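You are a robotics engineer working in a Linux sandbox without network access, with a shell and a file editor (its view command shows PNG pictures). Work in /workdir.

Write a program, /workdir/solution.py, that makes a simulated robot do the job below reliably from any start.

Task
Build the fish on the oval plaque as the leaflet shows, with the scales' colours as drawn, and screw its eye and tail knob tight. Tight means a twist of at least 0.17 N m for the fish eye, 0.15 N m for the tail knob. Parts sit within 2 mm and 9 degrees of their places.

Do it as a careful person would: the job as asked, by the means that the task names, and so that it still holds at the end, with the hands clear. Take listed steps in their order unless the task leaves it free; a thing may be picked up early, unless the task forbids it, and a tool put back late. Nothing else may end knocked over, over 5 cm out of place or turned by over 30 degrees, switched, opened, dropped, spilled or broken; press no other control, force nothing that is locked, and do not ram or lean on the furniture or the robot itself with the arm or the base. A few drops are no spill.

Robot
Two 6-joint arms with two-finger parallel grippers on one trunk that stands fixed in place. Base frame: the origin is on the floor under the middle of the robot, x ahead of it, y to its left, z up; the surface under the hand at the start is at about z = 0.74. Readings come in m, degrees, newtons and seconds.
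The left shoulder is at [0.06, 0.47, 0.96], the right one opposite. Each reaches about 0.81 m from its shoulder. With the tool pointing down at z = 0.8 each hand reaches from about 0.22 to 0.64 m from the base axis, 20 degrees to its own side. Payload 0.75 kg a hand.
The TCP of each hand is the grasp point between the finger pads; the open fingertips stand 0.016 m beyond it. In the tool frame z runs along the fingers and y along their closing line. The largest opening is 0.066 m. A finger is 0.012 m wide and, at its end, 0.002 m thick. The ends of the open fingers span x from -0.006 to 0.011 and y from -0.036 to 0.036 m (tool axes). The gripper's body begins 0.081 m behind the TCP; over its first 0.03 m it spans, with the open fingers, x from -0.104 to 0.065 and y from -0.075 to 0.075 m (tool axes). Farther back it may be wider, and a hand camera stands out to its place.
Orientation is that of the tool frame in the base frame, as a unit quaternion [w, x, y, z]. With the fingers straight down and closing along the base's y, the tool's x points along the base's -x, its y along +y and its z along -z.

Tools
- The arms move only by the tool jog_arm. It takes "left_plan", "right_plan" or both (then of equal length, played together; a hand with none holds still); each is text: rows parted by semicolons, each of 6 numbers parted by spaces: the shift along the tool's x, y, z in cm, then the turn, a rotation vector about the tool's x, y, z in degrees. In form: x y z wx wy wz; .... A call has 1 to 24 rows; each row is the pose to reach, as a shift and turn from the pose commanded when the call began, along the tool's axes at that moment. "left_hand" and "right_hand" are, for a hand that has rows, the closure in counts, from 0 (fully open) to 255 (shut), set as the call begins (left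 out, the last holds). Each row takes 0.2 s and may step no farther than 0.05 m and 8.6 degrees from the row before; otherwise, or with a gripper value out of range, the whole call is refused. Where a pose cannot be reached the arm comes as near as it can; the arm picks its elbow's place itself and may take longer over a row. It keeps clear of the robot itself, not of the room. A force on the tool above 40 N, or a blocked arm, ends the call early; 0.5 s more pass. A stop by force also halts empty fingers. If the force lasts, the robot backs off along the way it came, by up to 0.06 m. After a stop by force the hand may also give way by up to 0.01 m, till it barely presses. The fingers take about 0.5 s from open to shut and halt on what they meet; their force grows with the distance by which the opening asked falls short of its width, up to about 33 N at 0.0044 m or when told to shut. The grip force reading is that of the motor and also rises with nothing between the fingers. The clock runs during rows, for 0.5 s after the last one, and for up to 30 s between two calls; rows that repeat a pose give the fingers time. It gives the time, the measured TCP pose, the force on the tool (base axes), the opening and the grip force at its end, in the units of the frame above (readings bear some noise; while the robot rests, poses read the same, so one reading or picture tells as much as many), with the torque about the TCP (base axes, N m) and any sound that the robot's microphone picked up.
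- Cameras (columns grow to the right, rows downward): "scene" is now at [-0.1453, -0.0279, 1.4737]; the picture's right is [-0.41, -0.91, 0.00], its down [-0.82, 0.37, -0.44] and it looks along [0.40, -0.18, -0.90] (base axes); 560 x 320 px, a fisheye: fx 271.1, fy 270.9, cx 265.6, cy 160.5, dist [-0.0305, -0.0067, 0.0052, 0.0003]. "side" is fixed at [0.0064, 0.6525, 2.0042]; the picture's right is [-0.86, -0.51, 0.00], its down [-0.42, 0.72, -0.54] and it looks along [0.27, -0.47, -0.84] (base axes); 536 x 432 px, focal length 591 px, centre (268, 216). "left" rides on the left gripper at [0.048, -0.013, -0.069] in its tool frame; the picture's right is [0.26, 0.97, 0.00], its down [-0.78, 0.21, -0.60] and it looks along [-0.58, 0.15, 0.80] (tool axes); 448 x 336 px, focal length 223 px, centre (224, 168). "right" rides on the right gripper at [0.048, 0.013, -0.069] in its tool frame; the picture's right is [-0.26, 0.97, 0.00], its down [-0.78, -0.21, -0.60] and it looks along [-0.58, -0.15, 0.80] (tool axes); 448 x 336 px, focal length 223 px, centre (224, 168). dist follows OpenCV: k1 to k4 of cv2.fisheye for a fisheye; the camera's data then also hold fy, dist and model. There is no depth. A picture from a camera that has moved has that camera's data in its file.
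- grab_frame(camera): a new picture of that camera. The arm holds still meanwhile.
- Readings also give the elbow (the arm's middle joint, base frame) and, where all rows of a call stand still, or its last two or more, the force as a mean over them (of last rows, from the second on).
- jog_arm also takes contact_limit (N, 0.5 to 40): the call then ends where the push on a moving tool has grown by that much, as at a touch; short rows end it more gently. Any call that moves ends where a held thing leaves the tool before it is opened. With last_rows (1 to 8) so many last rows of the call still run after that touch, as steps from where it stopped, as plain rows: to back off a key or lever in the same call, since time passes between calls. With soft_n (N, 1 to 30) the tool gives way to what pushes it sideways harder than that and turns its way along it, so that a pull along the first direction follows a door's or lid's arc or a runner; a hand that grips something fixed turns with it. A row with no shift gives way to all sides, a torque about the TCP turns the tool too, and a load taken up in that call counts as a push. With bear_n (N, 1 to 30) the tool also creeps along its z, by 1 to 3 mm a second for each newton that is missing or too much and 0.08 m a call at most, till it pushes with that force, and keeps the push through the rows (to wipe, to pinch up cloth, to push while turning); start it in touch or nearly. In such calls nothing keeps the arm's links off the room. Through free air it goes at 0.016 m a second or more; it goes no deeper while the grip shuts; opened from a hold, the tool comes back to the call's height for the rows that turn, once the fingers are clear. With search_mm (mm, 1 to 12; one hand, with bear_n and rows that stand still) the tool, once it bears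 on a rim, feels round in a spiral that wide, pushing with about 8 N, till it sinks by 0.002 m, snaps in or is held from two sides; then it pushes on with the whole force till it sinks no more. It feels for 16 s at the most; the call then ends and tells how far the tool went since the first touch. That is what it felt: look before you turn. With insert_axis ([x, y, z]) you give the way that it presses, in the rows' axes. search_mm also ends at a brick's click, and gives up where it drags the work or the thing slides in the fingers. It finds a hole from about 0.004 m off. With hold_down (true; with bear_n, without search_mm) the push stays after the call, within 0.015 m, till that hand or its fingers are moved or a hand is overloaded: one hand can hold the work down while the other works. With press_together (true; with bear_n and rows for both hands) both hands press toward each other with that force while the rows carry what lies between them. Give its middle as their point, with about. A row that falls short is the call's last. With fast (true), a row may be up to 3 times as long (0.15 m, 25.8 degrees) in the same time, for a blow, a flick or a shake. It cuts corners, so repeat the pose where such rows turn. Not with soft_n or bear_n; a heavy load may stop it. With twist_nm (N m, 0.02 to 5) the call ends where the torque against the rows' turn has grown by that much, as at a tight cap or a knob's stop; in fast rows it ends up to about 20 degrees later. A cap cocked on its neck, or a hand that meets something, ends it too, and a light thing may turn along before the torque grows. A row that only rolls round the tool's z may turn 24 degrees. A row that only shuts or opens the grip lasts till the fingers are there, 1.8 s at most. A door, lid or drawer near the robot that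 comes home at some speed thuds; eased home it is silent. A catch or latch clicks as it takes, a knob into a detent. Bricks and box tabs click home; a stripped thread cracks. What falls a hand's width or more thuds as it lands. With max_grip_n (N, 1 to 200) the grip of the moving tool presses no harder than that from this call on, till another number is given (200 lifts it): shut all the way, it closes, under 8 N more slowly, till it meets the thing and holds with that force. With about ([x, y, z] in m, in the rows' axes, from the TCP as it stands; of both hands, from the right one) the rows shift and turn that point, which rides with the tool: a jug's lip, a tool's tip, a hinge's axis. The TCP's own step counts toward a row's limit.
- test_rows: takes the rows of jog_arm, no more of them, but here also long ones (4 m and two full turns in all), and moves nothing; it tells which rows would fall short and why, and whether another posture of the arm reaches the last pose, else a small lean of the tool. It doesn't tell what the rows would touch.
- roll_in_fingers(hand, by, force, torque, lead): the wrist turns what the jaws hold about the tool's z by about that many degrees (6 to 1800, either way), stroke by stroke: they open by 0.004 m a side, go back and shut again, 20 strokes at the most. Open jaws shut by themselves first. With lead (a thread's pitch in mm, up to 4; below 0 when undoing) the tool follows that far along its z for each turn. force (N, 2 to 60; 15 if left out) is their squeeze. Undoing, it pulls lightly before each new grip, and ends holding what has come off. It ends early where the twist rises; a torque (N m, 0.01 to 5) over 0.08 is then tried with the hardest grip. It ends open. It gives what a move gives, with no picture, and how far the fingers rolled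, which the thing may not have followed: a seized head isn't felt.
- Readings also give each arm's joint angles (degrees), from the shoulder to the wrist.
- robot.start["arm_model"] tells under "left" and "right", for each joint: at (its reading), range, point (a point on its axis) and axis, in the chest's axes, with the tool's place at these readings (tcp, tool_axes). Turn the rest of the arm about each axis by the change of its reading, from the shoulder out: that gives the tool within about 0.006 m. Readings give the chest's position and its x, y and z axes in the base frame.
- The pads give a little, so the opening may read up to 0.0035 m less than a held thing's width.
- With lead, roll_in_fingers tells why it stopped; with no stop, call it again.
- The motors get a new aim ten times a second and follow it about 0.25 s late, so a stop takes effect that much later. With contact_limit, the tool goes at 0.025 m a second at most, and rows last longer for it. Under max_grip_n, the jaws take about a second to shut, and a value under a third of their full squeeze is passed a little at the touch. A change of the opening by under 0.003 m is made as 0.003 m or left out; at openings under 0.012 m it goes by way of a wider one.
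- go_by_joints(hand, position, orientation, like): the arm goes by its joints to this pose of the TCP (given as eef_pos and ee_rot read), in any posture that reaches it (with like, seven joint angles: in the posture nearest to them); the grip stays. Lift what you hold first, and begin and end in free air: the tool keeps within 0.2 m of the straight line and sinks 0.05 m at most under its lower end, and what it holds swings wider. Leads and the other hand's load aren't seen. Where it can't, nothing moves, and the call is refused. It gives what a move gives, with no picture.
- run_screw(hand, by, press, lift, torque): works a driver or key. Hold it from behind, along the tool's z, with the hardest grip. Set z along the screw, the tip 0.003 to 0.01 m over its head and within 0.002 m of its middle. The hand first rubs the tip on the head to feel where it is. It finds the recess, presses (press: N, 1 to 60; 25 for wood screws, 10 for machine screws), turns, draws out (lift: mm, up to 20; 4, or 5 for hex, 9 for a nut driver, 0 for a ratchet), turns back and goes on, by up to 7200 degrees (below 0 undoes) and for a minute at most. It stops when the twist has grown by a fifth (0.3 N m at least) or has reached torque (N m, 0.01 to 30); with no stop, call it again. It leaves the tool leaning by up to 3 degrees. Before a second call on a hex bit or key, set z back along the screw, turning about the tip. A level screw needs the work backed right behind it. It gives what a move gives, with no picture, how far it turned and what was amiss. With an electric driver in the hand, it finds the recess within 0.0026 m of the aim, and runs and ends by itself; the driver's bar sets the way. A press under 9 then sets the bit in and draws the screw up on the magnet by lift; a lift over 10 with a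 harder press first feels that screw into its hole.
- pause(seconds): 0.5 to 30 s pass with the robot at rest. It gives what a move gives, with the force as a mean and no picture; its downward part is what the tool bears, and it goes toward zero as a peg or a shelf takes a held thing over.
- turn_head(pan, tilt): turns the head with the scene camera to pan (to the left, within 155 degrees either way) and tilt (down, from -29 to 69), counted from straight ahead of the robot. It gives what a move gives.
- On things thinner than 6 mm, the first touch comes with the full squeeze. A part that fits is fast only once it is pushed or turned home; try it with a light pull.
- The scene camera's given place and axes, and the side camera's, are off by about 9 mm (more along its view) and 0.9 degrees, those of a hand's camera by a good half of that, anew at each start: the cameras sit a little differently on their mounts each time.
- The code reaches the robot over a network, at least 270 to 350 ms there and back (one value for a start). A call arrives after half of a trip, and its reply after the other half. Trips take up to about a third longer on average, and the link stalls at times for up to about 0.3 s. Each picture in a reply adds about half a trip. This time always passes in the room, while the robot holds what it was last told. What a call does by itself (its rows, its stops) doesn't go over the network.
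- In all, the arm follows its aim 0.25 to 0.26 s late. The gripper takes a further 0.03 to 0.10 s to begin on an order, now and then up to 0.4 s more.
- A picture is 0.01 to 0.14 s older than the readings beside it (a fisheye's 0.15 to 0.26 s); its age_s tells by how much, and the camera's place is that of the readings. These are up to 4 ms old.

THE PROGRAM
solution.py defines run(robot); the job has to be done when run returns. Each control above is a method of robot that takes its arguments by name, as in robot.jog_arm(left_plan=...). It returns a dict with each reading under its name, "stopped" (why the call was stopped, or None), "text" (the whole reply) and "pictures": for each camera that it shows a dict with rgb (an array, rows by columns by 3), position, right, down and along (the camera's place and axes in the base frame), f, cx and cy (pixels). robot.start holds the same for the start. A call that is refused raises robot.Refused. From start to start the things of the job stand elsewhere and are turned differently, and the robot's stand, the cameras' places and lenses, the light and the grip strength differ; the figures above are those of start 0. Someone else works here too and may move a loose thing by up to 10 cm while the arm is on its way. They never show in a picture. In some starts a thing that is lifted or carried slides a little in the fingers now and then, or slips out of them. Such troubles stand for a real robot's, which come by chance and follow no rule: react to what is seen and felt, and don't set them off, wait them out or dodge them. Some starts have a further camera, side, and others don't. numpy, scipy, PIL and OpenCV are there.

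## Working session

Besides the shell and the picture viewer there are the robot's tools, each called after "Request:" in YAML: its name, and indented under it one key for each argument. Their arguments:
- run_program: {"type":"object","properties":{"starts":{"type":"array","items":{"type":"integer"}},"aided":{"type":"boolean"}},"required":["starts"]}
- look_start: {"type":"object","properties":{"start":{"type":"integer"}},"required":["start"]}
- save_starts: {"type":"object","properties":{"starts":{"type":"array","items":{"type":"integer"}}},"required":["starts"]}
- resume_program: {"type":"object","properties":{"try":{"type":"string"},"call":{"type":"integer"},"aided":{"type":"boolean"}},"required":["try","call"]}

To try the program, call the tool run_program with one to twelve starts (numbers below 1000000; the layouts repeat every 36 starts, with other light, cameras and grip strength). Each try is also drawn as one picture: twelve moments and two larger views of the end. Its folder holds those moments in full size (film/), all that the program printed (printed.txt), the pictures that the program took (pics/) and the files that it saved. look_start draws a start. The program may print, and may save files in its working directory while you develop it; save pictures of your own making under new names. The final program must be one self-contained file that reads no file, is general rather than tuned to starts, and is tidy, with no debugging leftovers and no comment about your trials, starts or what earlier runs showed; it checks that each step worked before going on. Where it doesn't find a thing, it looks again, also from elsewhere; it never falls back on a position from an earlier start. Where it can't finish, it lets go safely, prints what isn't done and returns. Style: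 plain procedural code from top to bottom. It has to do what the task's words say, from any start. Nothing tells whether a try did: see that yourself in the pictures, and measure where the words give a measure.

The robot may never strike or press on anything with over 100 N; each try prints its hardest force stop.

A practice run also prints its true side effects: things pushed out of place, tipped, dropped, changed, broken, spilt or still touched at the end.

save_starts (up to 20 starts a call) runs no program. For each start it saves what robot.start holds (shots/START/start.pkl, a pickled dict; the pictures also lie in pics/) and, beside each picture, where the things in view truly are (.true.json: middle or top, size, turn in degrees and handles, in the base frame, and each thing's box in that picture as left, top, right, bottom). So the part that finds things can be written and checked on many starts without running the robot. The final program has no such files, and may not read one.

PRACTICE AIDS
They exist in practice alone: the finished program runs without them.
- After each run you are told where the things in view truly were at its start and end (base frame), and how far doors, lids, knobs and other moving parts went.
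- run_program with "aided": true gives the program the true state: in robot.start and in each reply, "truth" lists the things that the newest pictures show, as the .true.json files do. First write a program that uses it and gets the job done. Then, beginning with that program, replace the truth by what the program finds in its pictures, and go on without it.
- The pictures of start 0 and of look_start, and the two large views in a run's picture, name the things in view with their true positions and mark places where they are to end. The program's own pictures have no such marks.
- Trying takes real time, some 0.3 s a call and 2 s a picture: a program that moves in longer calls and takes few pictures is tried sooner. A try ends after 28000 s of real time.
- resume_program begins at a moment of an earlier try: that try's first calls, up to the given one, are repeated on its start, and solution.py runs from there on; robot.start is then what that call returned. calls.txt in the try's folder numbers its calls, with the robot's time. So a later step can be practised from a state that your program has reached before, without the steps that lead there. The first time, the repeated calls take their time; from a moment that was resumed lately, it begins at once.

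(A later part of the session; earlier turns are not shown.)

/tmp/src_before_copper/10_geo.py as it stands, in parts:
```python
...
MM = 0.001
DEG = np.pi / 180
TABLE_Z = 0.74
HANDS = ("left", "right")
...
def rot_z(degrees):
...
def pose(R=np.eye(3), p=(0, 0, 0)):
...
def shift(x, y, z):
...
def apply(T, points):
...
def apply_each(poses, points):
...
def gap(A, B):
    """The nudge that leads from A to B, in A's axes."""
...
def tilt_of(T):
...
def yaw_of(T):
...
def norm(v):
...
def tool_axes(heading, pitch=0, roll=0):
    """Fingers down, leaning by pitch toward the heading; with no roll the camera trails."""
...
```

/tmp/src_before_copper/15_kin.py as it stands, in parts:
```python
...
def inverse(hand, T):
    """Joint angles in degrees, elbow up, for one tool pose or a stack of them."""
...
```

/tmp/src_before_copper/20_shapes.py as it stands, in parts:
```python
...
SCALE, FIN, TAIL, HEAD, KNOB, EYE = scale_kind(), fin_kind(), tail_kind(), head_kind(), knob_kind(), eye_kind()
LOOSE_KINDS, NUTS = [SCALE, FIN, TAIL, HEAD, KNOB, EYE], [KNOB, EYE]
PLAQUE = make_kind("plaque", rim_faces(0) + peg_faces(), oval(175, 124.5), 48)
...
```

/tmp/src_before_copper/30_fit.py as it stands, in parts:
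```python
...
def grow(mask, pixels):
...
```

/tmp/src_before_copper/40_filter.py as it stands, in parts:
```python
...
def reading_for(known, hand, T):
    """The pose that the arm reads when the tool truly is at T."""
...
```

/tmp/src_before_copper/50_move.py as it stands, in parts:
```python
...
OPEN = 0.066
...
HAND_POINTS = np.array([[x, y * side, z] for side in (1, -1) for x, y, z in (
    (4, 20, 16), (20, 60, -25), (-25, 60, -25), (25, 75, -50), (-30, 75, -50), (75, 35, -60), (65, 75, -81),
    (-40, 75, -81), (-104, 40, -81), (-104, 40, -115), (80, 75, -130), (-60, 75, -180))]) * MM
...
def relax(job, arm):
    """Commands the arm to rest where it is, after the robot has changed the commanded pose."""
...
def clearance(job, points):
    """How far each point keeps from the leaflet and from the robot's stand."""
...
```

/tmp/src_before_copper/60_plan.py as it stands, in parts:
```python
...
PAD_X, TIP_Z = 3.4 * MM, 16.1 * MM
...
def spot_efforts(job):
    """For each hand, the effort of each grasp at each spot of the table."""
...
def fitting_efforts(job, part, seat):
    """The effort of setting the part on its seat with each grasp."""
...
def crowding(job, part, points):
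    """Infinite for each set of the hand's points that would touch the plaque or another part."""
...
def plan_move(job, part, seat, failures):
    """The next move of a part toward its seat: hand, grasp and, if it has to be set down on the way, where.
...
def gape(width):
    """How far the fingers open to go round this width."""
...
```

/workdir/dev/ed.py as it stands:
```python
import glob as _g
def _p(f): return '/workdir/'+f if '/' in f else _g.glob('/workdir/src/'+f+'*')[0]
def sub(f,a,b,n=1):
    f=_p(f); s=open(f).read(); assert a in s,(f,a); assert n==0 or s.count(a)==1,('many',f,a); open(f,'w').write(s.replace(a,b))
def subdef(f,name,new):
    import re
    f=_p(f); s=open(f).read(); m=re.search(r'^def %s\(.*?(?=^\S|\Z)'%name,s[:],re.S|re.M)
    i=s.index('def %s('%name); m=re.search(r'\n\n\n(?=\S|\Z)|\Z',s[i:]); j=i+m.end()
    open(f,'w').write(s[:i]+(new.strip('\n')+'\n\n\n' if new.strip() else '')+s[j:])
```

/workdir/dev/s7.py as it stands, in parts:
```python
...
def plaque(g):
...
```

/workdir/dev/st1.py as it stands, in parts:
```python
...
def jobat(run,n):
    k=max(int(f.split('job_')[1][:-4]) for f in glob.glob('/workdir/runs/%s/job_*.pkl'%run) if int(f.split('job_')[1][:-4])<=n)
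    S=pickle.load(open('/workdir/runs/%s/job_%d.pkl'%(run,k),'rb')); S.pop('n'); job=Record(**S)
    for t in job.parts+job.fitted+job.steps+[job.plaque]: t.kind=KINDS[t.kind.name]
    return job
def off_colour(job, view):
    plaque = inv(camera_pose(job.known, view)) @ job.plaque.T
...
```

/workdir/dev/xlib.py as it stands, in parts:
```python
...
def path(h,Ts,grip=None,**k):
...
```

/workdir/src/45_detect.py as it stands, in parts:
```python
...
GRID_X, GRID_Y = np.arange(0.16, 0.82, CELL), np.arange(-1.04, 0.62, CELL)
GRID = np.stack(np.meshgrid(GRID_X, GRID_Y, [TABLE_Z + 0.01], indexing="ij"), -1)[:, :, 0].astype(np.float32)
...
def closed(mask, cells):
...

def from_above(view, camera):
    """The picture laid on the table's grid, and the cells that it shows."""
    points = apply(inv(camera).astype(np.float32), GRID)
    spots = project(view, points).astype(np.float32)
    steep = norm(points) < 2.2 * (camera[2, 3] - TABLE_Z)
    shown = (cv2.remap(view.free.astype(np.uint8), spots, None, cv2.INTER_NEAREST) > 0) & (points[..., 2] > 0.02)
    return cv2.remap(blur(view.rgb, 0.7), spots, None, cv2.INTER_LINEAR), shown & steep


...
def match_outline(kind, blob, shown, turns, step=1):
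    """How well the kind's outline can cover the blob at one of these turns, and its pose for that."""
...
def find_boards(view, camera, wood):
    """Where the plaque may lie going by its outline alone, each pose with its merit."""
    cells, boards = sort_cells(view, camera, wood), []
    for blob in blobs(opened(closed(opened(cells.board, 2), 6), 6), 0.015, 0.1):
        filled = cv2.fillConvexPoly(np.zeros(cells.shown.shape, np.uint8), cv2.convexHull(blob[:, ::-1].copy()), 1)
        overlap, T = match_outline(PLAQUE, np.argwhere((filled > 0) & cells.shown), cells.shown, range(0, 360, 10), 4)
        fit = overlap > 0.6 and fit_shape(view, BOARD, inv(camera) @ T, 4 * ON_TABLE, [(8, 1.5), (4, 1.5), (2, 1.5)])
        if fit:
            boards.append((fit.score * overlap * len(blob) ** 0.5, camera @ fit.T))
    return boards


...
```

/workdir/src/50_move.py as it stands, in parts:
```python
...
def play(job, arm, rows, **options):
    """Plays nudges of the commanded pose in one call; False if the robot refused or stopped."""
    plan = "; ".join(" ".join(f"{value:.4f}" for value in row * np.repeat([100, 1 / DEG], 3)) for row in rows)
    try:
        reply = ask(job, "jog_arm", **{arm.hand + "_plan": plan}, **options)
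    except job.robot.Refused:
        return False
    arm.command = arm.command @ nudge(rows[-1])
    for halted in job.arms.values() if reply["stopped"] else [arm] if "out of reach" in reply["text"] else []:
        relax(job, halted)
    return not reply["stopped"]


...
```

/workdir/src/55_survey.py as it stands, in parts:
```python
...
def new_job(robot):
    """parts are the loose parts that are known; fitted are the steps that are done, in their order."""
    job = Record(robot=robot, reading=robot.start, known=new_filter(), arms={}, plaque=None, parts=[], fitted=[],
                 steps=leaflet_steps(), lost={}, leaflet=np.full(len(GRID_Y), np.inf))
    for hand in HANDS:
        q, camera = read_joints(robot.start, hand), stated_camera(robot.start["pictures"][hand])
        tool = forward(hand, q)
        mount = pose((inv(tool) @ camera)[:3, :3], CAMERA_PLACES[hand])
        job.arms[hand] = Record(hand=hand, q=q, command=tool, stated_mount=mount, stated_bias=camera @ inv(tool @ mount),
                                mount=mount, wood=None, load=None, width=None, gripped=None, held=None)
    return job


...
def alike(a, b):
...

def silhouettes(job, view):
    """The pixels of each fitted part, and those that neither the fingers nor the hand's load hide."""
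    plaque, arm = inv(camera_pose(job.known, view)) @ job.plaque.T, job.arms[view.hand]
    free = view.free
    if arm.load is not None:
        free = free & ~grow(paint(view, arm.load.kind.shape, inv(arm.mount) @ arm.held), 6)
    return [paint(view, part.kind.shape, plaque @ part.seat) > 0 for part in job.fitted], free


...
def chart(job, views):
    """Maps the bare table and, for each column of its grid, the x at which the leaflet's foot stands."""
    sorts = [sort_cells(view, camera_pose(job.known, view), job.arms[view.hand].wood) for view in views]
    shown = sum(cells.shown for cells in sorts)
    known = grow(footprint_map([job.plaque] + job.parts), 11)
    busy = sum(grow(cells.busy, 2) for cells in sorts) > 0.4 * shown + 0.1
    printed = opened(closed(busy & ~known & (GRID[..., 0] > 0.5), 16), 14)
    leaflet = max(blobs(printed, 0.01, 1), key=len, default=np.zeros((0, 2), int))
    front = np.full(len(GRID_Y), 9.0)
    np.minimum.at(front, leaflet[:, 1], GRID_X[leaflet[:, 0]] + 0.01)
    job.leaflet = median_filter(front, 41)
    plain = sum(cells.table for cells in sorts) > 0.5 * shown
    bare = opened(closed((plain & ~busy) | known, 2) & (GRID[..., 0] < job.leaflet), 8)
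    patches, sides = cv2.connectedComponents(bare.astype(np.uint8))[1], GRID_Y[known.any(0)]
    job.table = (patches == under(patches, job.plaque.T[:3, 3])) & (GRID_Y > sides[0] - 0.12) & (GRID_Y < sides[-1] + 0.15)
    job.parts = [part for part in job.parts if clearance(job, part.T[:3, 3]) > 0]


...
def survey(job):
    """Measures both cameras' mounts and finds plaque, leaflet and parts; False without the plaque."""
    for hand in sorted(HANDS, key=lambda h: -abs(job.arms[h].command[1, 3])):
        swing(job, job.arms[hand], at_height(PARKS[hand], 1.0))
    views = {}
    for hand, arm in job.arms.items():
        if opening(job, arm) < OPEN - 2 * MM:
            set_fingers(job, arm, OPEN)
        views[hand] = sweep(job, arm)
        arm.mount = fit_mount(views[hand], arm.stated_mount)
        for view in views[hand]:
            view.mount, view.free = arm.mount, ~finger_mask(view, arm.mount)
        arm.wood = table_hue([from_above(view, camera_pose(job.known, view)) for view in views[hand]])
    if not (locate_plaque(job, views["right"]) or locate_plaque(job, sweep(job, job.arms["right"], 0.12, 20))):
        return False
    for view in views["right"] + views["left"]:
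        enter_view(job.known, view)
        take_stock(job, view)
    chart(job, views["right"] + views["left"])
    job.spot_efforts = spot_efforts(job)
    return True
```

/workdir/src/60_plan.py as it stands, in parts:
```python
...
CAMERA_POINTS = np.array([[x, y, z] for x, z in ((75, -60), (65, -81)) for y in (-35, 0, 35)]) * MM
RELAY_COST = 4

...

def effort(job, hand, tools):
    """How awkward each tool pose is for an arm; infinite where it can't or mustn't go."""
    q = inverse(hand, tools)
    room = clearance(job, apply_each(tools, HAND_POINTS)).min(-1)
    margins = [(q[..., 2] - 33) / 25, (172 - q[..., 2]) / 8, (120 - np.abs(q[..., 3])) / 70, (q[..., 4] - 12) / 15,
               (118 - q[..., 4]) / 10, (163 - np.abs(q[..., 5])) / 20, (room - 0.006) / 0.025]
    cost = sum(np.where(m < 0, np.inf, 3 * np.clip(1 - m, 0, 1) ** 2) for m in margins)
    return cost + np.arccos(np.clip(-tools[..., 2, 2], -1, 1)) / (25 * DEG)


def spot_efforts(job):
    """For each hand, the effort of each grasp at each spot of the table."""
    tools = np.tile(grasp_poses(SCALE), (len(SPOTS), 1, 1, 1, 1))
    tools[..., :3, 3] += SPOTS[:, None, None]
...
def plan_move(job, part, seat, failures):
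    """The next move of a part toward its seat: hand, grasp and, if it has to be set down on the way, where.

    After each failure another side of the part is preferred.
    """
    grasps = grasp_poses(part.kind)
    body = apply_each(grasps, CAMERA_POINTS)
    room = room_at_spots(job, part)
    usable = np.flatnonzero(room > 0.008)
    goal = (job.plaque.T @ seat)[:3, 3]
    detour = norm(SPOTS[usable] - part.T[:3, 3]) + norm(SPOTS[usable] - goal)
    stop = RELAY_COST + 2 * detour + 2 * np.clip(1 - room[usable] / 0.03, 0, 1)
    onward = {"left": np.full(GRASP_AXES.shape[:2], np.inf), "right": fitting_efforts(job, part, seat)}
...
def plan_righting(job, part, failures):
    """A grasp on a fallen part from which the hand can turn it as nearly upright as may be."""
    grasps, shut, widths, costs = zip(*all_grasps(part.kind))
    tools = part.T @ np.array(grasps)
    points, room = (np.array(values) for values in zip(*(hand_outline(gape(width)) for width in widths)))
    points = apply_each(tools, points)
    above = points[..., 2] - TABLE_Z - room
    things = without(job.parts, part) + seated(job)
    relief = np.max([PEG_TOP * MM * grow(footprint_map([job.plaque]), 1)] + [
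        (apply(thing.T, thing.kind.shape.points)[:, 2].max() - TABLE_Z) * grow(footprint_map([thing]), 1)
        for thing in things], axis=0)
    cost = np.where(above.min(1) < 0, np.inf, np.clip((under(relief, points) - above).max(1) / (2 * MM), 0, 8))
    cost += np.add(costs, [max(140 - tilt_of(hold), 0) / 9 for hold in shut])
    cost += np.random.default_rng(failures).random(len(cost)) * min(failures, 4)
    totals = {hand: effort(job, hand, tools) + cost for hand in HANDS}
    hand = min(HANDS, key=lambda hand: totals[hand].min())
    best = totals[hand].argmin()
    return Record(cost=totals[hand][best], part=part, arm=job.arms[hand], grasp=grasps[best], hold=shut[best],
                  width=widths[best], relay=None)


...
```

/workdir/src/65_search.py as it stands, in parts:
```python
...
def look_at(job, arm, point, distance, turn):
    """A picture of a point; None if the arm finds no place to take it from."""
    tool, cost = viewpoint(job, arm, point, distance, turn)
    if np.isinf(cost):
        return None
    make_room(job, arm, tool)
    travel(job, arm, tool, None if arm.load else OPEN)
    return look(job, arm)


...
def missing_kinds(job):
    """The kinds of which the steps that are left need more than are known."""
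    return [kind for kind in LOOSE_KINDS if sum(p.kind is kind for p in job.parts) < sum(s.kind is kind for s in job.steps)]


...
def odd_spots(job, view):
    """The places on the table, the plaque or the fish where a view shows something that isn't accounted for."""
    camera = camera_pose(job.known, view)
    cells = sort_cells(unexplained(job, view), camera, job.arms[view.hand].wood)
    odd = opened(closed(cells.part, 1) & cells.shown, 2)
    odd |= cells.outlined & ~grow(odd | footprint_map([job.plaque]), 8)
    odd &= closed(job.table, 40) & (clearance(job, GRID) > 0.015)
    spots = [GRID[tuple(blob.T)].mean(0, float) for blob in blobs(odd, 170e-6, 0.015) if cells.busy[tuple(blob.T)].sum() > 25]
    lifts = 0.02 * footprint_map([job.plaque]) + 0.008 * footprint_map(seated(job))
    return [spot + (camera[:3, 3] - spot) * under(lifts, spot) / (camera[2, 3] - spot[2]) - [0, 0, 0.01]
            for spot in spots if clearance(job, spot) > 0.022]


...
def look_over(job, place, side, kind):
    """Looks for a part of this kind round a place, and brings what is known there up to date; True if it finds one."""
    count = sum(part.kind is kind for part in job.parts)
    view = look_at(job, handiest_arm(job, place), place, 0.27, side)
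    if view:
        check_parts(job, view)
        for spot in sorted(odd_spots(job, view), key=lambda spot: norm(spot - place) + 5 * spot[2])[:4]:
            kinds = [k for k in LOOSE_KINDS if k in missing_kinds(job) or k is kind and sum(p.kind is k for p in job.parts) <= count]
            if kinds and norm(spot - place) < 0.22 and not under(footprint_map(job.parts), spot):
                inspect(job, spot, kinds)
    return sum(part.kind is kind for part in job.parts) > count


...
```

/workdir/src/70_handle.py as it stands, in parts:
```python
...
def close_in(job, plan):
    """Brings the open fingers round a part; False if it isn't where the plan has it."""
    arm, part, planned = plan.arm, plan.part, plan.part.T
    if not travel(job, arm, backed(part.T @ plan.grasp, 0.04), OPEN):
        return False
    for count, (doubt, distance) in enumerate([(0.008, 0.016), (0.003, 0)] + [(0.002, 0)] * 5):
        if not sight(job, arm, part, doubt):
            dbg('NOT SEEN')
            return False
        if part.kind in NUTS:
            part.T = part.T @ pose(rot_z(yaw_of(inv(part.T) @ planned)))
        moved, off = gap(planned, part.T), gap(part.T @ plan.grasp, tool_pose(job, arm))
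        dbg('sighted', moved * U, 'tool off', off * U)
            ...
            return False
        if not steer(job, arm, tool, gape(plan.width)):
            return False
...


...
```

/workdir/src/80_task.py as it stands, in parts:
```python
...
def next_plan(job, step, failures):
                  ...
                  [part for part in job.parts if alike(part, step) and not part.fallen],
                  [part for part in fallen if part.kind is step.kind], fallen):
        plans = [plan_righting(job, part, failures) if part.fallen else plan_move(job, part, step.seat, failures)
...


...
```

View /workdir/v/a.png

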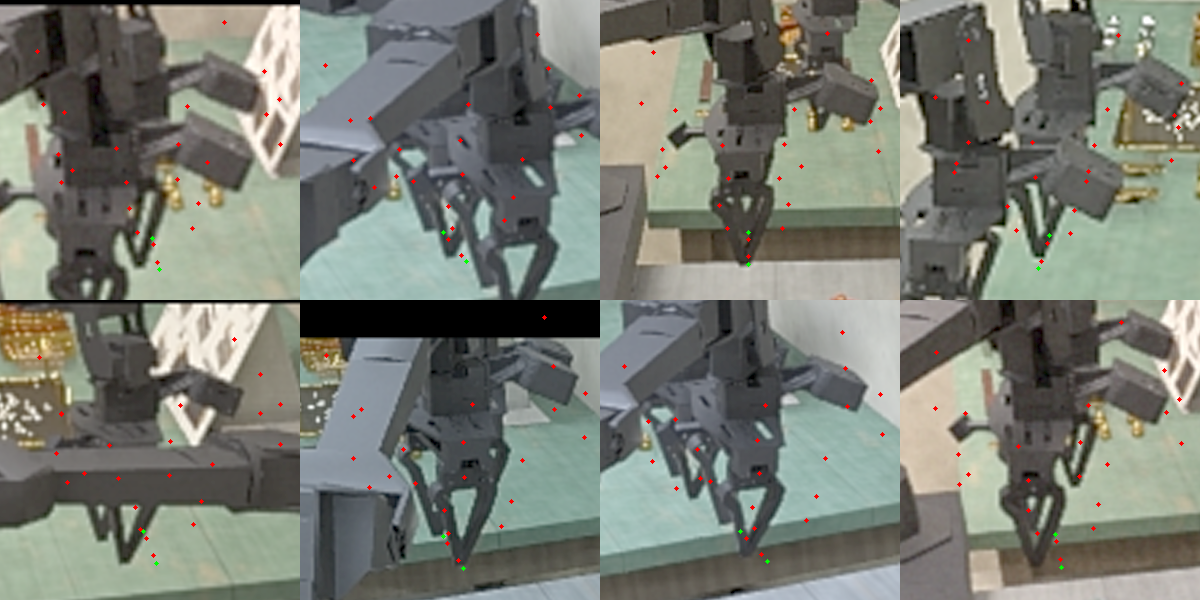

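```bash
cd /workdir && cat > dev/q4.py <<'E'
__name__='x'; exec(open('/workdir/dev/st1.py').read())
job=jobat('028_start62',570)
p=[p for p in job.parts if p.kind is SCALE][0]; print(p.T[:3,3]*1e3,yaw_of(p.T))
print([(int(y*1e3),int(x*1e3)) for y,x in zip(GRID_Y[::3],job.leaflet[::3]) if -.15<y<-.07])
for pitch in (32,40,48,54):
  for hd in range(-30,12,5):
    R=tool_axes(hd,pitch); T=pose(R,p.T[:3,3]+[0,0,.0145+.004*np.sin(pitch*DEG)]-R@[PAD_X,0,TIP_Z]); P=apply(T,HAND_POINTS)
    q=inverse('right',T); qr=inverse('right',reading_for(job.known,'right',T)); 
    x,y,z=P.T; d=np.hypot(np.maximum(0,.514+.24*(z-TABLE_Z)-x),np.maximum(0,y+.125))
    print(pitch,hd,q.round(),qr[1].round(),'%.0f'%(clearance(job,P).min()*1e3),'true %.0f'%(d.min()*1e3),HAND_POINTS[d.argmin()]*1e3)
E
python3 dev/q4.py; python3 dev/mp.py 028_start62 028_start59 028_start60 024_start40
```

```text
[587.13 -54.14 739.92] -112.94031926264961
[(-145, 514), (-139, 514), (-133, 514), (-127, 516), (-121, 520), (-115, 528), (-109, 610), (-103, 652), (-97, 9000), (-91, 9000), (-85, 9000), (-79, 9000), (-73, 9000)]
32 -30 [ 48.  80.  11. -32.  82.  80.] 81.0 6 true 9 [-30. -75. -50.]
32 -25 [ 47.  80.  11. -31.  79.  76.] 81.0 -6 true 6 [-30. -75. -50.]
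32 -20 [ 47.  80.  11. -30.  77.  71.] 81.0 -16 true 3 [-30. -75. -50.]
32 -15 [ 47.  80.  11. -29.  74.  66.] 81.0 -24 true 0 [-30. -75. -50.]
32 -10 [ 46.  75.  22. -29.  67.  64.] 76.0 -30 true 0 [-30. -75. -50.]
32 -5 [ 46.  70.  33. -29.  59.  62.] 70.0 -40 true 0 [-30. -75. -50.]
32 0 [ 45.  67.  39. -28.  54.  58.] 67.0 -45 true 0 [ 25. -75. -50.]
32 5 [ 44.  64.  44. -26.  49.  53.] 65.0 -49 true 0 [ 25. -75. -50.]
32 10 [ 44.  63.  47. -24.  45.  47.] 63.0 -56 true 0 [ 25. -75. -50.]
40 -30 [ 50.  82.  11. -40.  81.  84.] 82.0 46 true 14 [-30. -75. -50.]
40 -25 [ 50.  82.  11. -39.  78.  80.] 82.0 9 true 10 [-30. -75. -50.]
40 -20 [ 49.  82.  11. -39.  74.  76.] 83.0 -2 true 6 [-30. -75. -50.]
40 -15 [ 49.  75.  26. -39.  65.  76.] 75.0 -12 true 3 [-30. -75. -50.]
40 -10 [ 48.  69.  37. -41.  57.  76.] 70.0 -22 true 0 [-30. -75. -50.]
40 -5 [ 48.  66.  44. -41.  51.  74.] 66.0 -27 true 0 [-30. -75. -50.]
40 0 [ 47.  63.  50. -41.  45.  71.] 64.0 -38 true 0 [ 25. -75. -50.]
40 5 [ 46.  61.  54. -41.  40.  67.] 62.0 -44 true 0 [ 25. -75. -50.]
40 10 [ 45.  59.  58. -40.  35.  63.] 60.0 -49 true 0 [ 25. -75. -50.]
48 -30 [ 52.  84.  11. -48.  81.  88.] 84.0 136 true 21 [-30. -75. -50.]
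48 -25 [ 52.  84.  11. -48.  77.  85.] 84.0 50 true 15 [-30. -75. -50.]
48 -20 [ 51.  84.  11. -48.  73.  81.] 85.0 12 true 10 [-30. -75. -50.]
48 -15 [ 51.  72.  35. -51.  61.  87.] 73.0 1 true 5 [-30. -75. -50.]
48 -10 [ 50.  68.  44. -53.  53.  88.] 68.0 -9 true 2 [-30. -75. -50.]
48 -5 [ 49.  65.  51. -56.  47.  88.] 65.0 -21 true 0 [-30. -75. -50.]
48 0 [ 48.  62.  57. -58.  41.  87.] 62.0 -32 true 0 [-30. -75. -50.]
48 5 [ 47.  60.  61. -60.  35.  86.] 60.0 -37 true 0 [ 25. -75. -50.]
48 10 [ 46.  58.  65. -62.  30.  85.] 59.0 -42 true 0 [ 25. -75. -50.]
54 -30 [ 53.  85.  11. -55.  81.  91.] 86.0 152 true 27 [-30. -75. -50.]
54 -25 [ 53.  86.  11. -55.  76.  88.] 86.0 121 true 20 [-30. -75. -50.]
54 -20 [ 52.  80.  22. -56.  69.  90.] 81.0 24 true 13 [-30. -75. -50.]
54 -15 [ 52.  73.  38. -60.  60.  95.] 73.0 11 true 7 [-30. -75. -50.]
54 -10 [ 51.  68.  48. -63.  53.  97.] 69.0 -3 true 3 [-30. -75. -50.]
54 -5 [ 51.  65.  55. -67.  47.  98.] 65.0 -16 true 0 [-30. -75. -50.]
54 0 [ 50.  62.  60. -71.  41. 100.] 63.0 -27 true 0 [-30. -75. -50.]
54 5 [ 48.  60.  65. -75.  35. 101.] 60.0 -32 true 0 [ 25. -75. -50.]
54 10 [ 47.  58.  69. -81.  30. 103.] 59.0 -40 true 0 [ 25. -75. -50.]
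```

View /workdir/v/a.png

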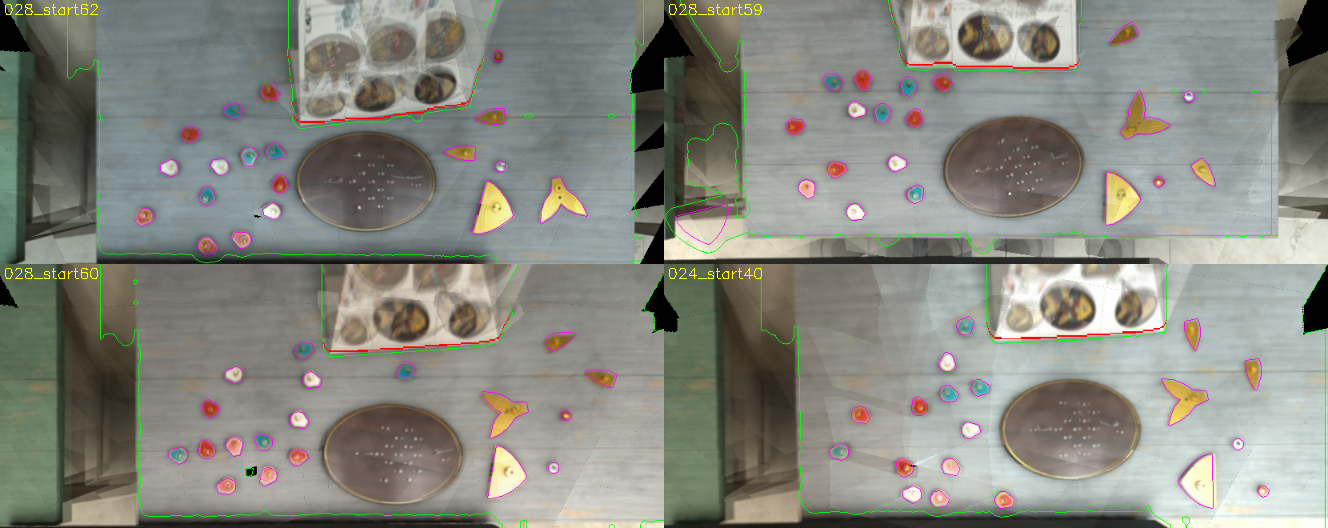

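```bash
cd /workdir && cp -r src src_028 && python3 - <<'E'
exec(open('dev/ed.py').read())
subdef('60','effort','''
def effort(job, hand, tools):
    """How awkward each tool pose is for an arm; infinite where it can't or mustn't go."""
    q = inverse(hand, tools)
    room = clearance(job, apply_each(tools, HAND_POINTS)).min(-1)
    margins = [(69 - q[..., 1]) / 6, (q[..., 2] - 33) / 25, (153 - q[..., 2]) / 8, (120 - np.abs(q[..., 3])) / 70,
               (q[..., 4] - 12) / 15, (118 - q[..., 4]) / 10, (163 - np.abs(q[..., 5])) / 20]
    cost = sum(np.where(m < 0, np.inf, 3 * np.clip(1 - m, 0, 1) ** 2) for m in margins)
    cost += 3 * np.clip((0.031 - room) / 0.025, 0, 2) ** 2 + np.select([room < -0.012, room < 0.006], [np.inf, LAST_RESORT])
    for missed in job.arms[hand].missed:
        cost += np.exp(-norm((q - missed) / [15, 15, 15, 30, 20, 45]) ** 2)
    return cost + np.arccos(np.clip(-tools[..., 2, 2], -1, 1)) / (25 * DEG)
''')
sub('60','RELAY_COST = 4','RELAY_COST, LAST_RESORT = 4, 20')
sub('60','''    for hand in HANDS:
        total = effort(job, hand, part.T @ grasps) + crowding(job, part, apply(part.T, body)) + dislike + onward[hand]
        best = np.unravel_index(total.argmin(), total.shape)
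        spot, turn = relays[hand][best]
        plans.append(Record(cost=total[best], part=part, arm=job.arms[hand], grasp=grasps[best], hold=grasps[best],
                            width=part.kind.grip_width,
''','''    dislike = dislike + crowding(job, part, apply(part.T, body))
    slack = (OPEN - part.kind.grip_width) / 2 - 6 * MM
    for hand, skew, aside in product(HANDS, (0, 5, -5), (0, 0.5, -0.5, 1, -1)):
        shut = pose(rot_z(skew)) @ grasps
        starts = shut @ shift(0, aside * slack, 0)
        total = effort(job, hand, part.T @ starts) + dislike + onward[hand] + abs(skew) / 5 + 8 * abs(aside) ** 0.5
        best = np.unravel_index(total.argmin(), total.shape)
        spot, turn = relays[hand][best]
        plans.append(Record(cost=total[best], part=part, arm=job.arms[hand], grasp=starts[best], hold=shut[best],
                            width=part.kind.grip_width, gape=OPEN if aside else gape(part.kind.grip_width),
''')
sub('60','''    After each failure another side of the part is preferred.
''','''    After each failure another side of the part is preferred. Where room is short the hand may stand aside,
    so that one finger slides the part to the other.
''')
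sub('60','width=widths[best], relay=None)','width=widths[best], gape=gape(widths[best]), relay=None)')
sub('70','tool, gape(plan.width))','tool, plan.gape)')
sub('65','if np.isinf(cost):','if cost > LAST_RESORT:')
sub('55','gripped=None, held=None)','gripped=None, held=None, missed=[])')
sub('50','''    for halted in job.arms.values() if reply["stopped"] else [arm] if "out of reach" in reply["text"] else []:
        relax(job, halted)
''','''    if reply["stopped"]:
        for halted in job.arms.values():
            relax(job, halted)
    elif "out of reach" in reply["text"]:
        arm.missed = arm.missed[-30:] + [inverse(arm.hand, arm.command)]
        relax(job, arm)
''')
sub('dev/st1.py',"    return job\n","    for a in job.arms.values(): a.missed=getattr(a,'missed',[])\n    return job\n")
E
cat > dev/q6.py <<'E'
import sys; A=sys.argv[1:]; __name__='x'; exec(open('/workdir/dev/st1.py').read())
done=set()
for d in sorted(glob.glob('/workdir/runs/02[348]_start*'),reverse=True):
    run=os.path.basename(d); lay=int(run.split('start')[1])%36
    if lay in done or lay%2!=int(A[0]): continue
    try: job=jobat(run,46)
    except Exception as e: print(run,e); continue
    done.add(lay); job.spot_efforts=spot_efforts(job); out=[]; t=time.time()
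    worst=max(fitting_efforts(job,s,s.seat).min() for s in job.steps)
    for p in job.parts:
        step=[s for s in job.steps if alike(p,s)][0]; pl=plan_move(job,p,step.seat,0)
        if pl.cost>9.5 or pl.gape==OPEN: out.append('%s %s %s %.1f p%.0f a%.0f q1 %.0f'%(p.kind.name,p.T[:2,3],pl.arm.hand[0],pl.cost,180-tilt_of(pl.grasp),gap(pl.hold,pl.grasp)[1]*1e3,inverse(pl.arm.hand,p.T@pl.grasp)[1]))
    print(lay,'fit %.1f'%worst,'%.1fs'%((time.time()-t)/19),'; '.join(out),flush=True)
E
python3 dev/q6.py 0 > /tmp/a0 & python3 dev/q6.py 1 > /tmp/a1; wait; sort -n /tmp/a0 /tmp/a1
```

```text
2 fit 0.0 0.1s 
4 fit 0.0 0.2s scale [ 0.66 -0.13] r 10.7 p40 a0 q1 63
5 fit 0.2 0.1s 
9 fit 0.0 0.1s 
10 fit 0.0 0.1s 
14 fit 0.5 0.2s scale [0.24 0.37] l 9.7 p8 a0 q1 10
16 fit 0.0 0.1s 
17 fit 0.0 0.2s 
18 fit 0.0 0.1s 
19 fit 0.0 0.2s 
20 fit 0.4 0.1s scale [0.61 0.01] l 12.7 p40 a0 q1 65; scale [0.67 0.17] l 11.2 p32 a0 q1 59
21 fit 0.0 0.1s 
22 fit 0.0 0.1s 
023_start36 max() iterable argument is empty
023_start37 max() iterable argument is empty
023_start42 max() iterable argument is empty
023_start43 max() iterable argument is empty
023_start44 max() iterable argument is empty
023_start47 max() iterable argument is empty
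023_start48 max() iterable argument is empty
023_start49 max() iterable argument is empty
023_start51 max() iterable argument is empty
23 fit 0.0 0.1s scale [0.61 0.01] l 11.2 p40 a0 q1 67; head [0.26 0.51] l inf p24 a0 q1 6
24 fit 0.0 0.1s 
25 fit 0.0 0.2s 
26 fit 0.2 0.1s scale [ 0.59 -0.05] r 19.9 p40 a21 q1 65
27 fit 0.0 0.1s 
28 fit 0.9 0.2s 
29 fit 0.0 0.1s scale [0.63 0.08] l 16.6 p40 a0 q1 60; scale [0.44 0.2 ] l 16.6 p24 a0 q1 33; scale [0.5 0.1] r 10.2 p48 a0 q1 64; scale [0.63 0.16] l 16.5 p32 a0 q1 57; scale [0.35 0.26] l 17.1 p24 a0 q1 23; scale [0.45 0.32] l 17.1 p24 a0 q1 36
30 fit 0.0 0.1s 
31 fit 0.0 0.1s 
```

```bash
cd /workdir && cat > dev/q7.py <<'E'
__name__='x'; exec(open('/workdir/dev/st1.py').read())
for d in sorted(glob.glob('/workdir/runs/02[45678]_start*')):
    run=os.path.basename(d); job=jobat(run,46)
    o=['%s %s %s n%d'%(p.colour,p.kind.name,p.T[:2,3],p.sightings) for p in job.parts if (p.kind in (FIN,TAIL,HEAD) and p.colour!='brass') or sum(x.kind is p.kind for x in job.parts)>sum(x.kind is p.kind for x in job.steps) or p.sightings<2]
    print(run,len(job.parts),'; '.join(o))
E
python3 dev/q7.py; cat dev/m1.py; python3 dev/mp.py 028_start65 028_start64 028_start56 028_start58
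```

```text
024_start14 19 
024_start2 18 white head [ 0.27 -0.5 ] n3; white fin [ 0.25 -0.62] n1
024_start20 19 white eye [ 0.28 -0.44] n1
024_start27 19 white head [ 0.34 -0.45] n2; white fin [ 0.28 -0.69] n2
024_start40 19 red scale [ 0.46 -0.02] n1; brass head [ 0.27 -0.71] n1; white eye [ 0.37 -0.82] n1; red tail knob [ 0.25 -0.88] n1; white scale [ 0.24 -0.01] n1; red scale [0.31 0.02] n1; red scale [ 0.31 -0.09] n1
024_start41 17 red scale [ 0.24 -0.06] n1; brass head [ 0.29 -0.47] n1; red scale [0.36 0.12] n1; red scale [0.24 0.15] n1; teal scale [0.34 0.19] n1
024_start46 19 white fin [ 0.4  -0.66] n4; white head [ 0.33 -0.47] n2; teal scale [0.29 0.25] n1
024_start52 19 
024_start53 19 white fin [ 0.31 -0.66] n2
024_start54 18 white scale [ 0.44 -0.01] n1; white scale [0.33 0.01] n1
024_start55 19 
024_start9 18 
exec(open('/workdir/dev/sv.py').read())
runs=sorted(os.path.basename(r) for r in glob.glob('/workdir/runs/02[01]_*'))[int(sys.argv[1])::2]
for run in runs:
    job=replay(run); report(run,job)
    for t in job.parts+[job.plaque]+job.steps: t.kind=t.kind.name
    pickle.dump(job,open('/workdir/cache/job_'+run+'.j','wb'))Traceback (most recent call last):
  File "/workdir/dev/q7.py", line 3, in <module>
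    run=os.path.basename(d); job=jobat(run,46)
                                 ~~~~~^^^^^^^^
  File "<string>", line 3, in jobat
ValueError: max() iterable argument is empty
```

View /workdir/v/a.png

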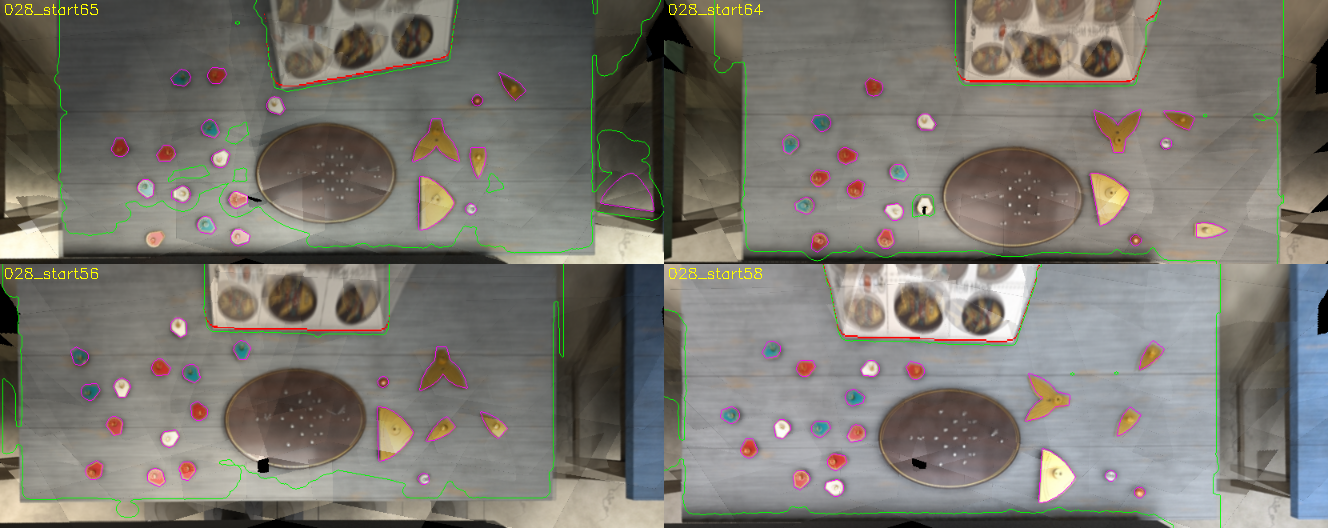

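```bash
cd /workdir && python3 - <<'E'
exec(open('dev/ed.py').read())
sub('45','''def from_above(view, camera):''','''def hull(cells):
    """The map of all that lies between these rows and columns of the table's grid."""
    return cv2.fillConvexPoly(np.zeros(GRID.shape[:2], np.uint8), cv2.convexHull(cells[:, ::-1].copy()), 1) > 0


def from_above(view, camera):''')
sub('45','''        filled = cv2.fillConvexPoly(np.zeros(cells.shown.shape, np.uint8), cv2.convexHull(blob[:, ::-1].copy()), 1)
        overlap, T = match_outline(PLAQUE, np.argwhere((filled > 0) & cells.shown), cells.shown, range(0, 360, 10), 4)
''','''        overlap, T = match_outline(PLAQUE, np.argwhere(hull(blob) & cells.shown), cells.shown, range(0, 360, 10), 4)
''')
sub('55','''    plain = sum(cells.table for cells in sorts) > 0.5 * shown
''','''    plain = (sum(cells.table for cells in sorts) > 0.5 * shown) | hull(np.argwhere(known))
''')
sub('55','''    chart(job, views["right"] + views["left"])
''','''    surest = sorted(job.parts, key=lambda part: norm(part.T[:3, 3] - job.plaque.T[:3, 3]) - part.sightings)
    job.parts = [part for kind in LOOSE_KINDS for part in of_kind(surest, kind)[:len(of_kind(job.steps, kind))]]
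    chart(job, views["right"] + views["left"])
''')
sub('55','''def silhouettes(job, view):''','''def of_kind(things, kind):
    return [thing for thing in things if thing.kind is kind]


def silhouettes(job, view):''')
sub('65','closed(job.table, 40)','grow(hull(np.argwhere(job.table)), 8)')
sub('65','if sum(p.kind is kind for p in job.parts) < sum(s.kind is kind for s in job.steps)]','if len(of_kind(job.parts, kind)) < len(of_kind(job.steps, kind))]')
sub('65','count = sum(part.kind is kind for part in job.parts)','count = len(of_kind(job.parts, kind))')
sub('65','sum(p.kind is k for p in job.parts) <= count','len(of_kind(job.parts, k)) <= count')
sub('65','return sum(part.kind is kind for part in job.parts) > count','return len(of_kind(job.parts, kind)) > count')
sub('80','[part for part in fallen if part.kind is step.kind]','of_kind(fallen, step.kind)')
E
sed -i 's/02\[45678\]/028/' dev/q7.py; python3 dev/q7.py; python3 dev/id2.py 028_start65:626s,669s,715s,757s,793s,847s,854s,887s 028_start62:450s; cat src/30_fit.py | sed -n 1,149p
```

```text
028_start56 19 brass fin [ 0.41 -0.62] n1
028_start57 19 
028_start58 19 
028_start59 20 brass head [ 0.33 -0.52] n2; red tail knob [ 0.36 -0.62] n1; teal scale [ 0.33 -0.01] n1; white head [0.26 0.51] n1
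028_start60 19 red scale [ 0.29 -0.05] n1; white head [ 0.3  -0.65] n1
028_start61 19 white head [ 0.26 -0.38] n2; white fin [ 0.23 -0.6 ] n1; teal scale [0.2  0.34] n1
028_start62 19 teal scale [ 0.43 -0.  ] n1
028_start63 19 white head [ 0.34 -0.45] n2; white fin [ 0.28 -0.69] n2
028_start64 18 white head [ 0.34 -0.5 ] n2; red tail knob [ 0.22 -0.56] n1
028_start65 19 red scale [0.23 0.02] n1; brass head [ 0.32 -0.47] n2; brass fin [ 0.42 -0.58] n1; white head [ 0.34 -0.95] n1; red scale [0.32 0.03] n1
028_start66 19 red scale [0.21 0.09] n1; red scale [0.32 0.03] n1
028_start67 19 white head [ 0.28 -0.35] n1
028_start65 626s 2 [ 285.25 -269.18  760.  ] 0.69 (53, array([ 288.04, -277.41,  767.53])) 19s
028_start65 669s 2 [ 285.27 -268.07  760.  ] 0.68 (31, array([ 287.85, -262.01,  765.87])) 19s
028_start65 715s 3 [ 285.27 -269.86  760.  ] 0.66 (49, array([ 285.72, -272.26,  782.17])) 19s
028_start65 757s 2 [ 284.44 -266.92  760.  ] 0.74 (98, array([ 284.14, -281.23,  777.85])) 21s
028_start65 793s 3 [ 425.49 -220.73  768.  ] 0.22 (18, array([ 442.  , -224.95,  821.07])) 12s
028_start65 847s 4 [ 486.08 -260.7   760.  ] 0.61 (53, array([ 479.86, -258.86,  763.72])) 19s
028_start65 854s 4 [ 486.   -261.53  760.  ] 0.66 (70, array([ 487.15, -265.85,  768.59])) 17s
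028_start65 887s 4 [ 485.94 -260.53  760.  ] 0.50 (106, array([ 473.5 , -268.09,  771.37])) 18s
028_start62 450s 1 [ 361.05 -274.18  768.  ] 0.57 (8, array([ 363.92, -271.67,  772.06])) 14s
# ---------------------------------------------------------------- fitting a shape to a picture

def project(view, points):
    return view.f * points[..., :2] / np.maximum(points[..., 2:], 0.01) + view.centre


def paint(view, shape, T, corner=0, size=None, zoom=1):
    """The shape's label at each pixel of a zoomed window of the view."""
    spots = np.round(((project(view, apply(T, shape.points)) - corner + 0.5) * zoom - 0.5) * 16).astype(np.int32)
    labels = np.zeros(view.rgb.shape[:2] if size is None else size[::-1], np.uint8)
    from_below = -T[:3, 2] @ T[:3, 3] < 0.008
    for label, span, hull in shape.faces[::-1 if from_below else 1]:
        cv2.fillPoly(labels, [cv2.convexHull(spots[span]) if hull else spots[span]], label, 8, 4)
    return labels


def blur(image, sigma):
    return cv2.GaussianBlur(image, (0, 0), sigma).reshape(image.shape)


def grow(mask, pixels):
    disc = cv2.getStructuringElement(cv2.MORPH_ELLIPSE, (2 * pixels + 1, 2 * pixels + 1))
    return cv2.dilate(mask.astype(np.uint8), disc) > 0


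def shrink(image, step):
    h, w = image.shape[0] // step, image.shape[1] // step
    return cv2.resize(image[:h * step, :w * step].astype(np.float32), (w, h), interpolation=cv2.INTER_AREA)


def detail(window, image):
    """The fine structure of an image at the window's usable pixels."""
    masked = image * window.mask
    return (blur(masked, window.fine)[window.used] / window.fine_sum
            - blur(masked, 3 * window.fine)[window.used] / window.wide_sum)


def open_window(view, shape, T, step, fine, free):
    """The picture round the shape, shrunk by step and smoothed by fine; None if too little shows."""
    clear = shrink(free, step) > 0.9
    usable = clear & grow(paint(view, shape, T, 0, clear.shape[::-1], 1 / step), int(2 + 3 * fine))
    if usable.sum() < 60:
        return None
    x, y, w, h = cv2.boundingRect(usable.astype(np.uint8))
    used = np.nonzero(usable[y:y + h, x:x + w])
    mask = usable[y:y + h, x:x + w, None].astype(np.float32)
    window = Record(corner=np.array([x, y]) * step, size=np.array([w, h]), step=step, fine=fine, used=used,
                    mask=mask, fine_sum=blur(mask, fine)[used], wide_sum=blur(mask, 3 * fine)[used])
    window.seen = detail(window, shrink(view.rgb, step)[y:y + h, x:x + w])
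    return window


def coverage(view, window, shape, T):
    """For each pixel of the window, the share that each label covers."""
    labels = paint(view, shape, T, window.corner, window.size * 4, 4 / window.step)
    shares = [cv2.resize(cv2.compare(labels, label + 1, cv2.CMP_EQ), window.size, interpolation=cv2.INTER_AREA)
              for label in range(shape.labels)]
    return np.dstack(shares).astype(np.float32) / 255


def drawn(view, window, image):
    return detail(window, blur(image, view.softness / window.step))


def local_mean(window, values):
    image = np.zeros(window.mask.shape, np.float32)
    image[window.used] = values.sum(1, keepdims=True)
    side = 2 * int(8 * window.fine) + 1
    return cv2.blur(cv2.blur(image, (side, side)), (side, side))[window.used][:, None]


def tint(window, basis, weights):
    """The labels' colours and the local glare that explain the window best, and what they leave."""
    weighted = basis.T * weights
    colours = np.linalg.solve(weighted @ basis + 1e-2 * np.eye(len(weighted)), weighted @ window.seen)
    model = basis @ colours
    floor = 0.1 * (model ** 2).sum(1).mean() + 1e-6
    glare = (local_mean(window, model * window.seen) + floor) / (local_mean(window, model ** 2) + floor)
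    glare = np.clip(glare, 0.3, 2.5)
    return colours.astype(np.float32), glare, window.seen - glare * model


def match(view, shape, T, free, step=1):
    """The share of the picture's detail round the shape that it explains as it is posed."""
    window = open_window(view, shape, T, step, 1.2, free)
    if window is None:
        return 0
    left = tint(window, drawn(view, window, coverage(view, window, shape, T)), 1)[2]
    return 1 - (left ** 2).sum() / ((window.seen ** 2).sum() + 1e-6)


def slide(view, shape, T, spread, step, free):
    """The pose after the shift across the view that matches best, within what its spread allows."""
    window = open_window(view, shape, T, step, 1, free)
    if window is None:
        return T
    to_pixels = np.c_[np.eye(2), -T[:2, 3] / T[2, 3]] @ T[:3, :3] * view.f / T[2, 3] / step
    doubt = to_pixels @ spread[:3, :3] @ to_pixels.T + np.eye(2)
    reach = int(min(3.5 * np.sqrt(doubt.max()), 40))
    mask, rgb = (shrink(free, step) > 0.9).astype(np.float32)[..., None], shrink(view.rgb, step)
    fine, wide = (blur(rgb * mask, sigma) / (blur(mask, sigma) + 1e-6) for sigma in (1, 3))
    (x, y), (w, h) = window.corner // step, window.size + 2 * reach
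    seen = np.pad((fine - wide) * mask, [(reach, reach), (reach, reach), (0, 0)])[y:y + h, x:x + w]
    patterns, sizes, _ = np.linalg.svd(drawn(view, window, coverage(view, window, shape, T)), full_matrices=False)
    stencil, explained = np.zeros(window.mask.shape[:2], np.float32), 0
    for pattern in patterns.T[sizes > 0.05]:
        stencil[window.used] = pattern
        explained += sum(cv2.matchTemplate(plane, stencil, cv2.TM_CCORR) ** 2 for plane in cv2.split(seen))
    total = cv2.matchTemplate((seen ** 2).sum(2) + 0.3, window.mask, cv2.TM_CCORR)
    shifts = np.mgrid[-reach:reach + 1, -reach:reach + 1].T
    merit = explained / total * np.exp(-(shifts @ np.linalg.inv(doubt) * shifts).sum(-1) / 40)
    return shift(*shifts.reshape(-1, 2)[merit.argmax()] * step * T[2, 3] / view.f, 0) @ T


def fit_shape(view, shape, T0, spread, levels, start=None, free=None):
    """Moves the shape from its expected pose T0 in the camera's frame till it matches the picture.

    spread is the covariance of that pose. The result holds the pose, the share of the picture's
    detail that it explains and the information that the picture gives; None if it is out of view.
    """
    free = view.free if free is None else free
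    x = gap(T0, slide(view, shape, T0, spread, min(levels[0][0], 2), free) if start is None else start)
    prior = np.linalg.inv(spread)
    for step, fine in levels:
        window = open_window(view, shape, T0 @ nudge(x), step, fine, free)
        if window is None:
            return None
        weights = np.ones(len(window.seen), np.float32)
        probes = step * fine * norm(T0[:3, 3]) / view.f * np.r_[1, 1, 1, np.ones(3) * 1.5 / shape.radius]
        for turn in range(8):
            basis = drawn(view, window, coverage(view, window, shape, T0 @ nudge(x)))
            colours, glare, left = tint(window, basis, weights)
            misfit = (left ** 2).sum(1)
            weights = 1 / (1 + misfit / (4 * misfit.mean() + 1e-6))
            if turn % 4 == 0:
                changes = [coverage(view, window, shape, T0 @ nudge(x + d))
                           - coverage(view, window, shape, T0 @ nudge(x - d)) for d in np.diag(probes)]
                slopes = np.array([(glare * drawn(view, window, c @ colours)).ravel() for c in changes])
                slopes = slopes / (2 * probes[:, None])
            weighted = slopes * np.repeat(weights, 3) / (40 * fine ** 2 * (weights * misfit).mean() + 1e-6)
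            information = weighted @ slopes.T
            change = np.linalg.solve(information + prior, weighted @ left.ravel() - prior @ x)
            x += change
            if np.abs(change / probes).max() < 0.1:
                break
    score = 1 - misfit.sum() / ((window.seen ** 2).sum() + 1e-6)
    return Record(T=T0 @ nudge(x), x=x, information=information, score=score, strain=x @ prior @ x)
```

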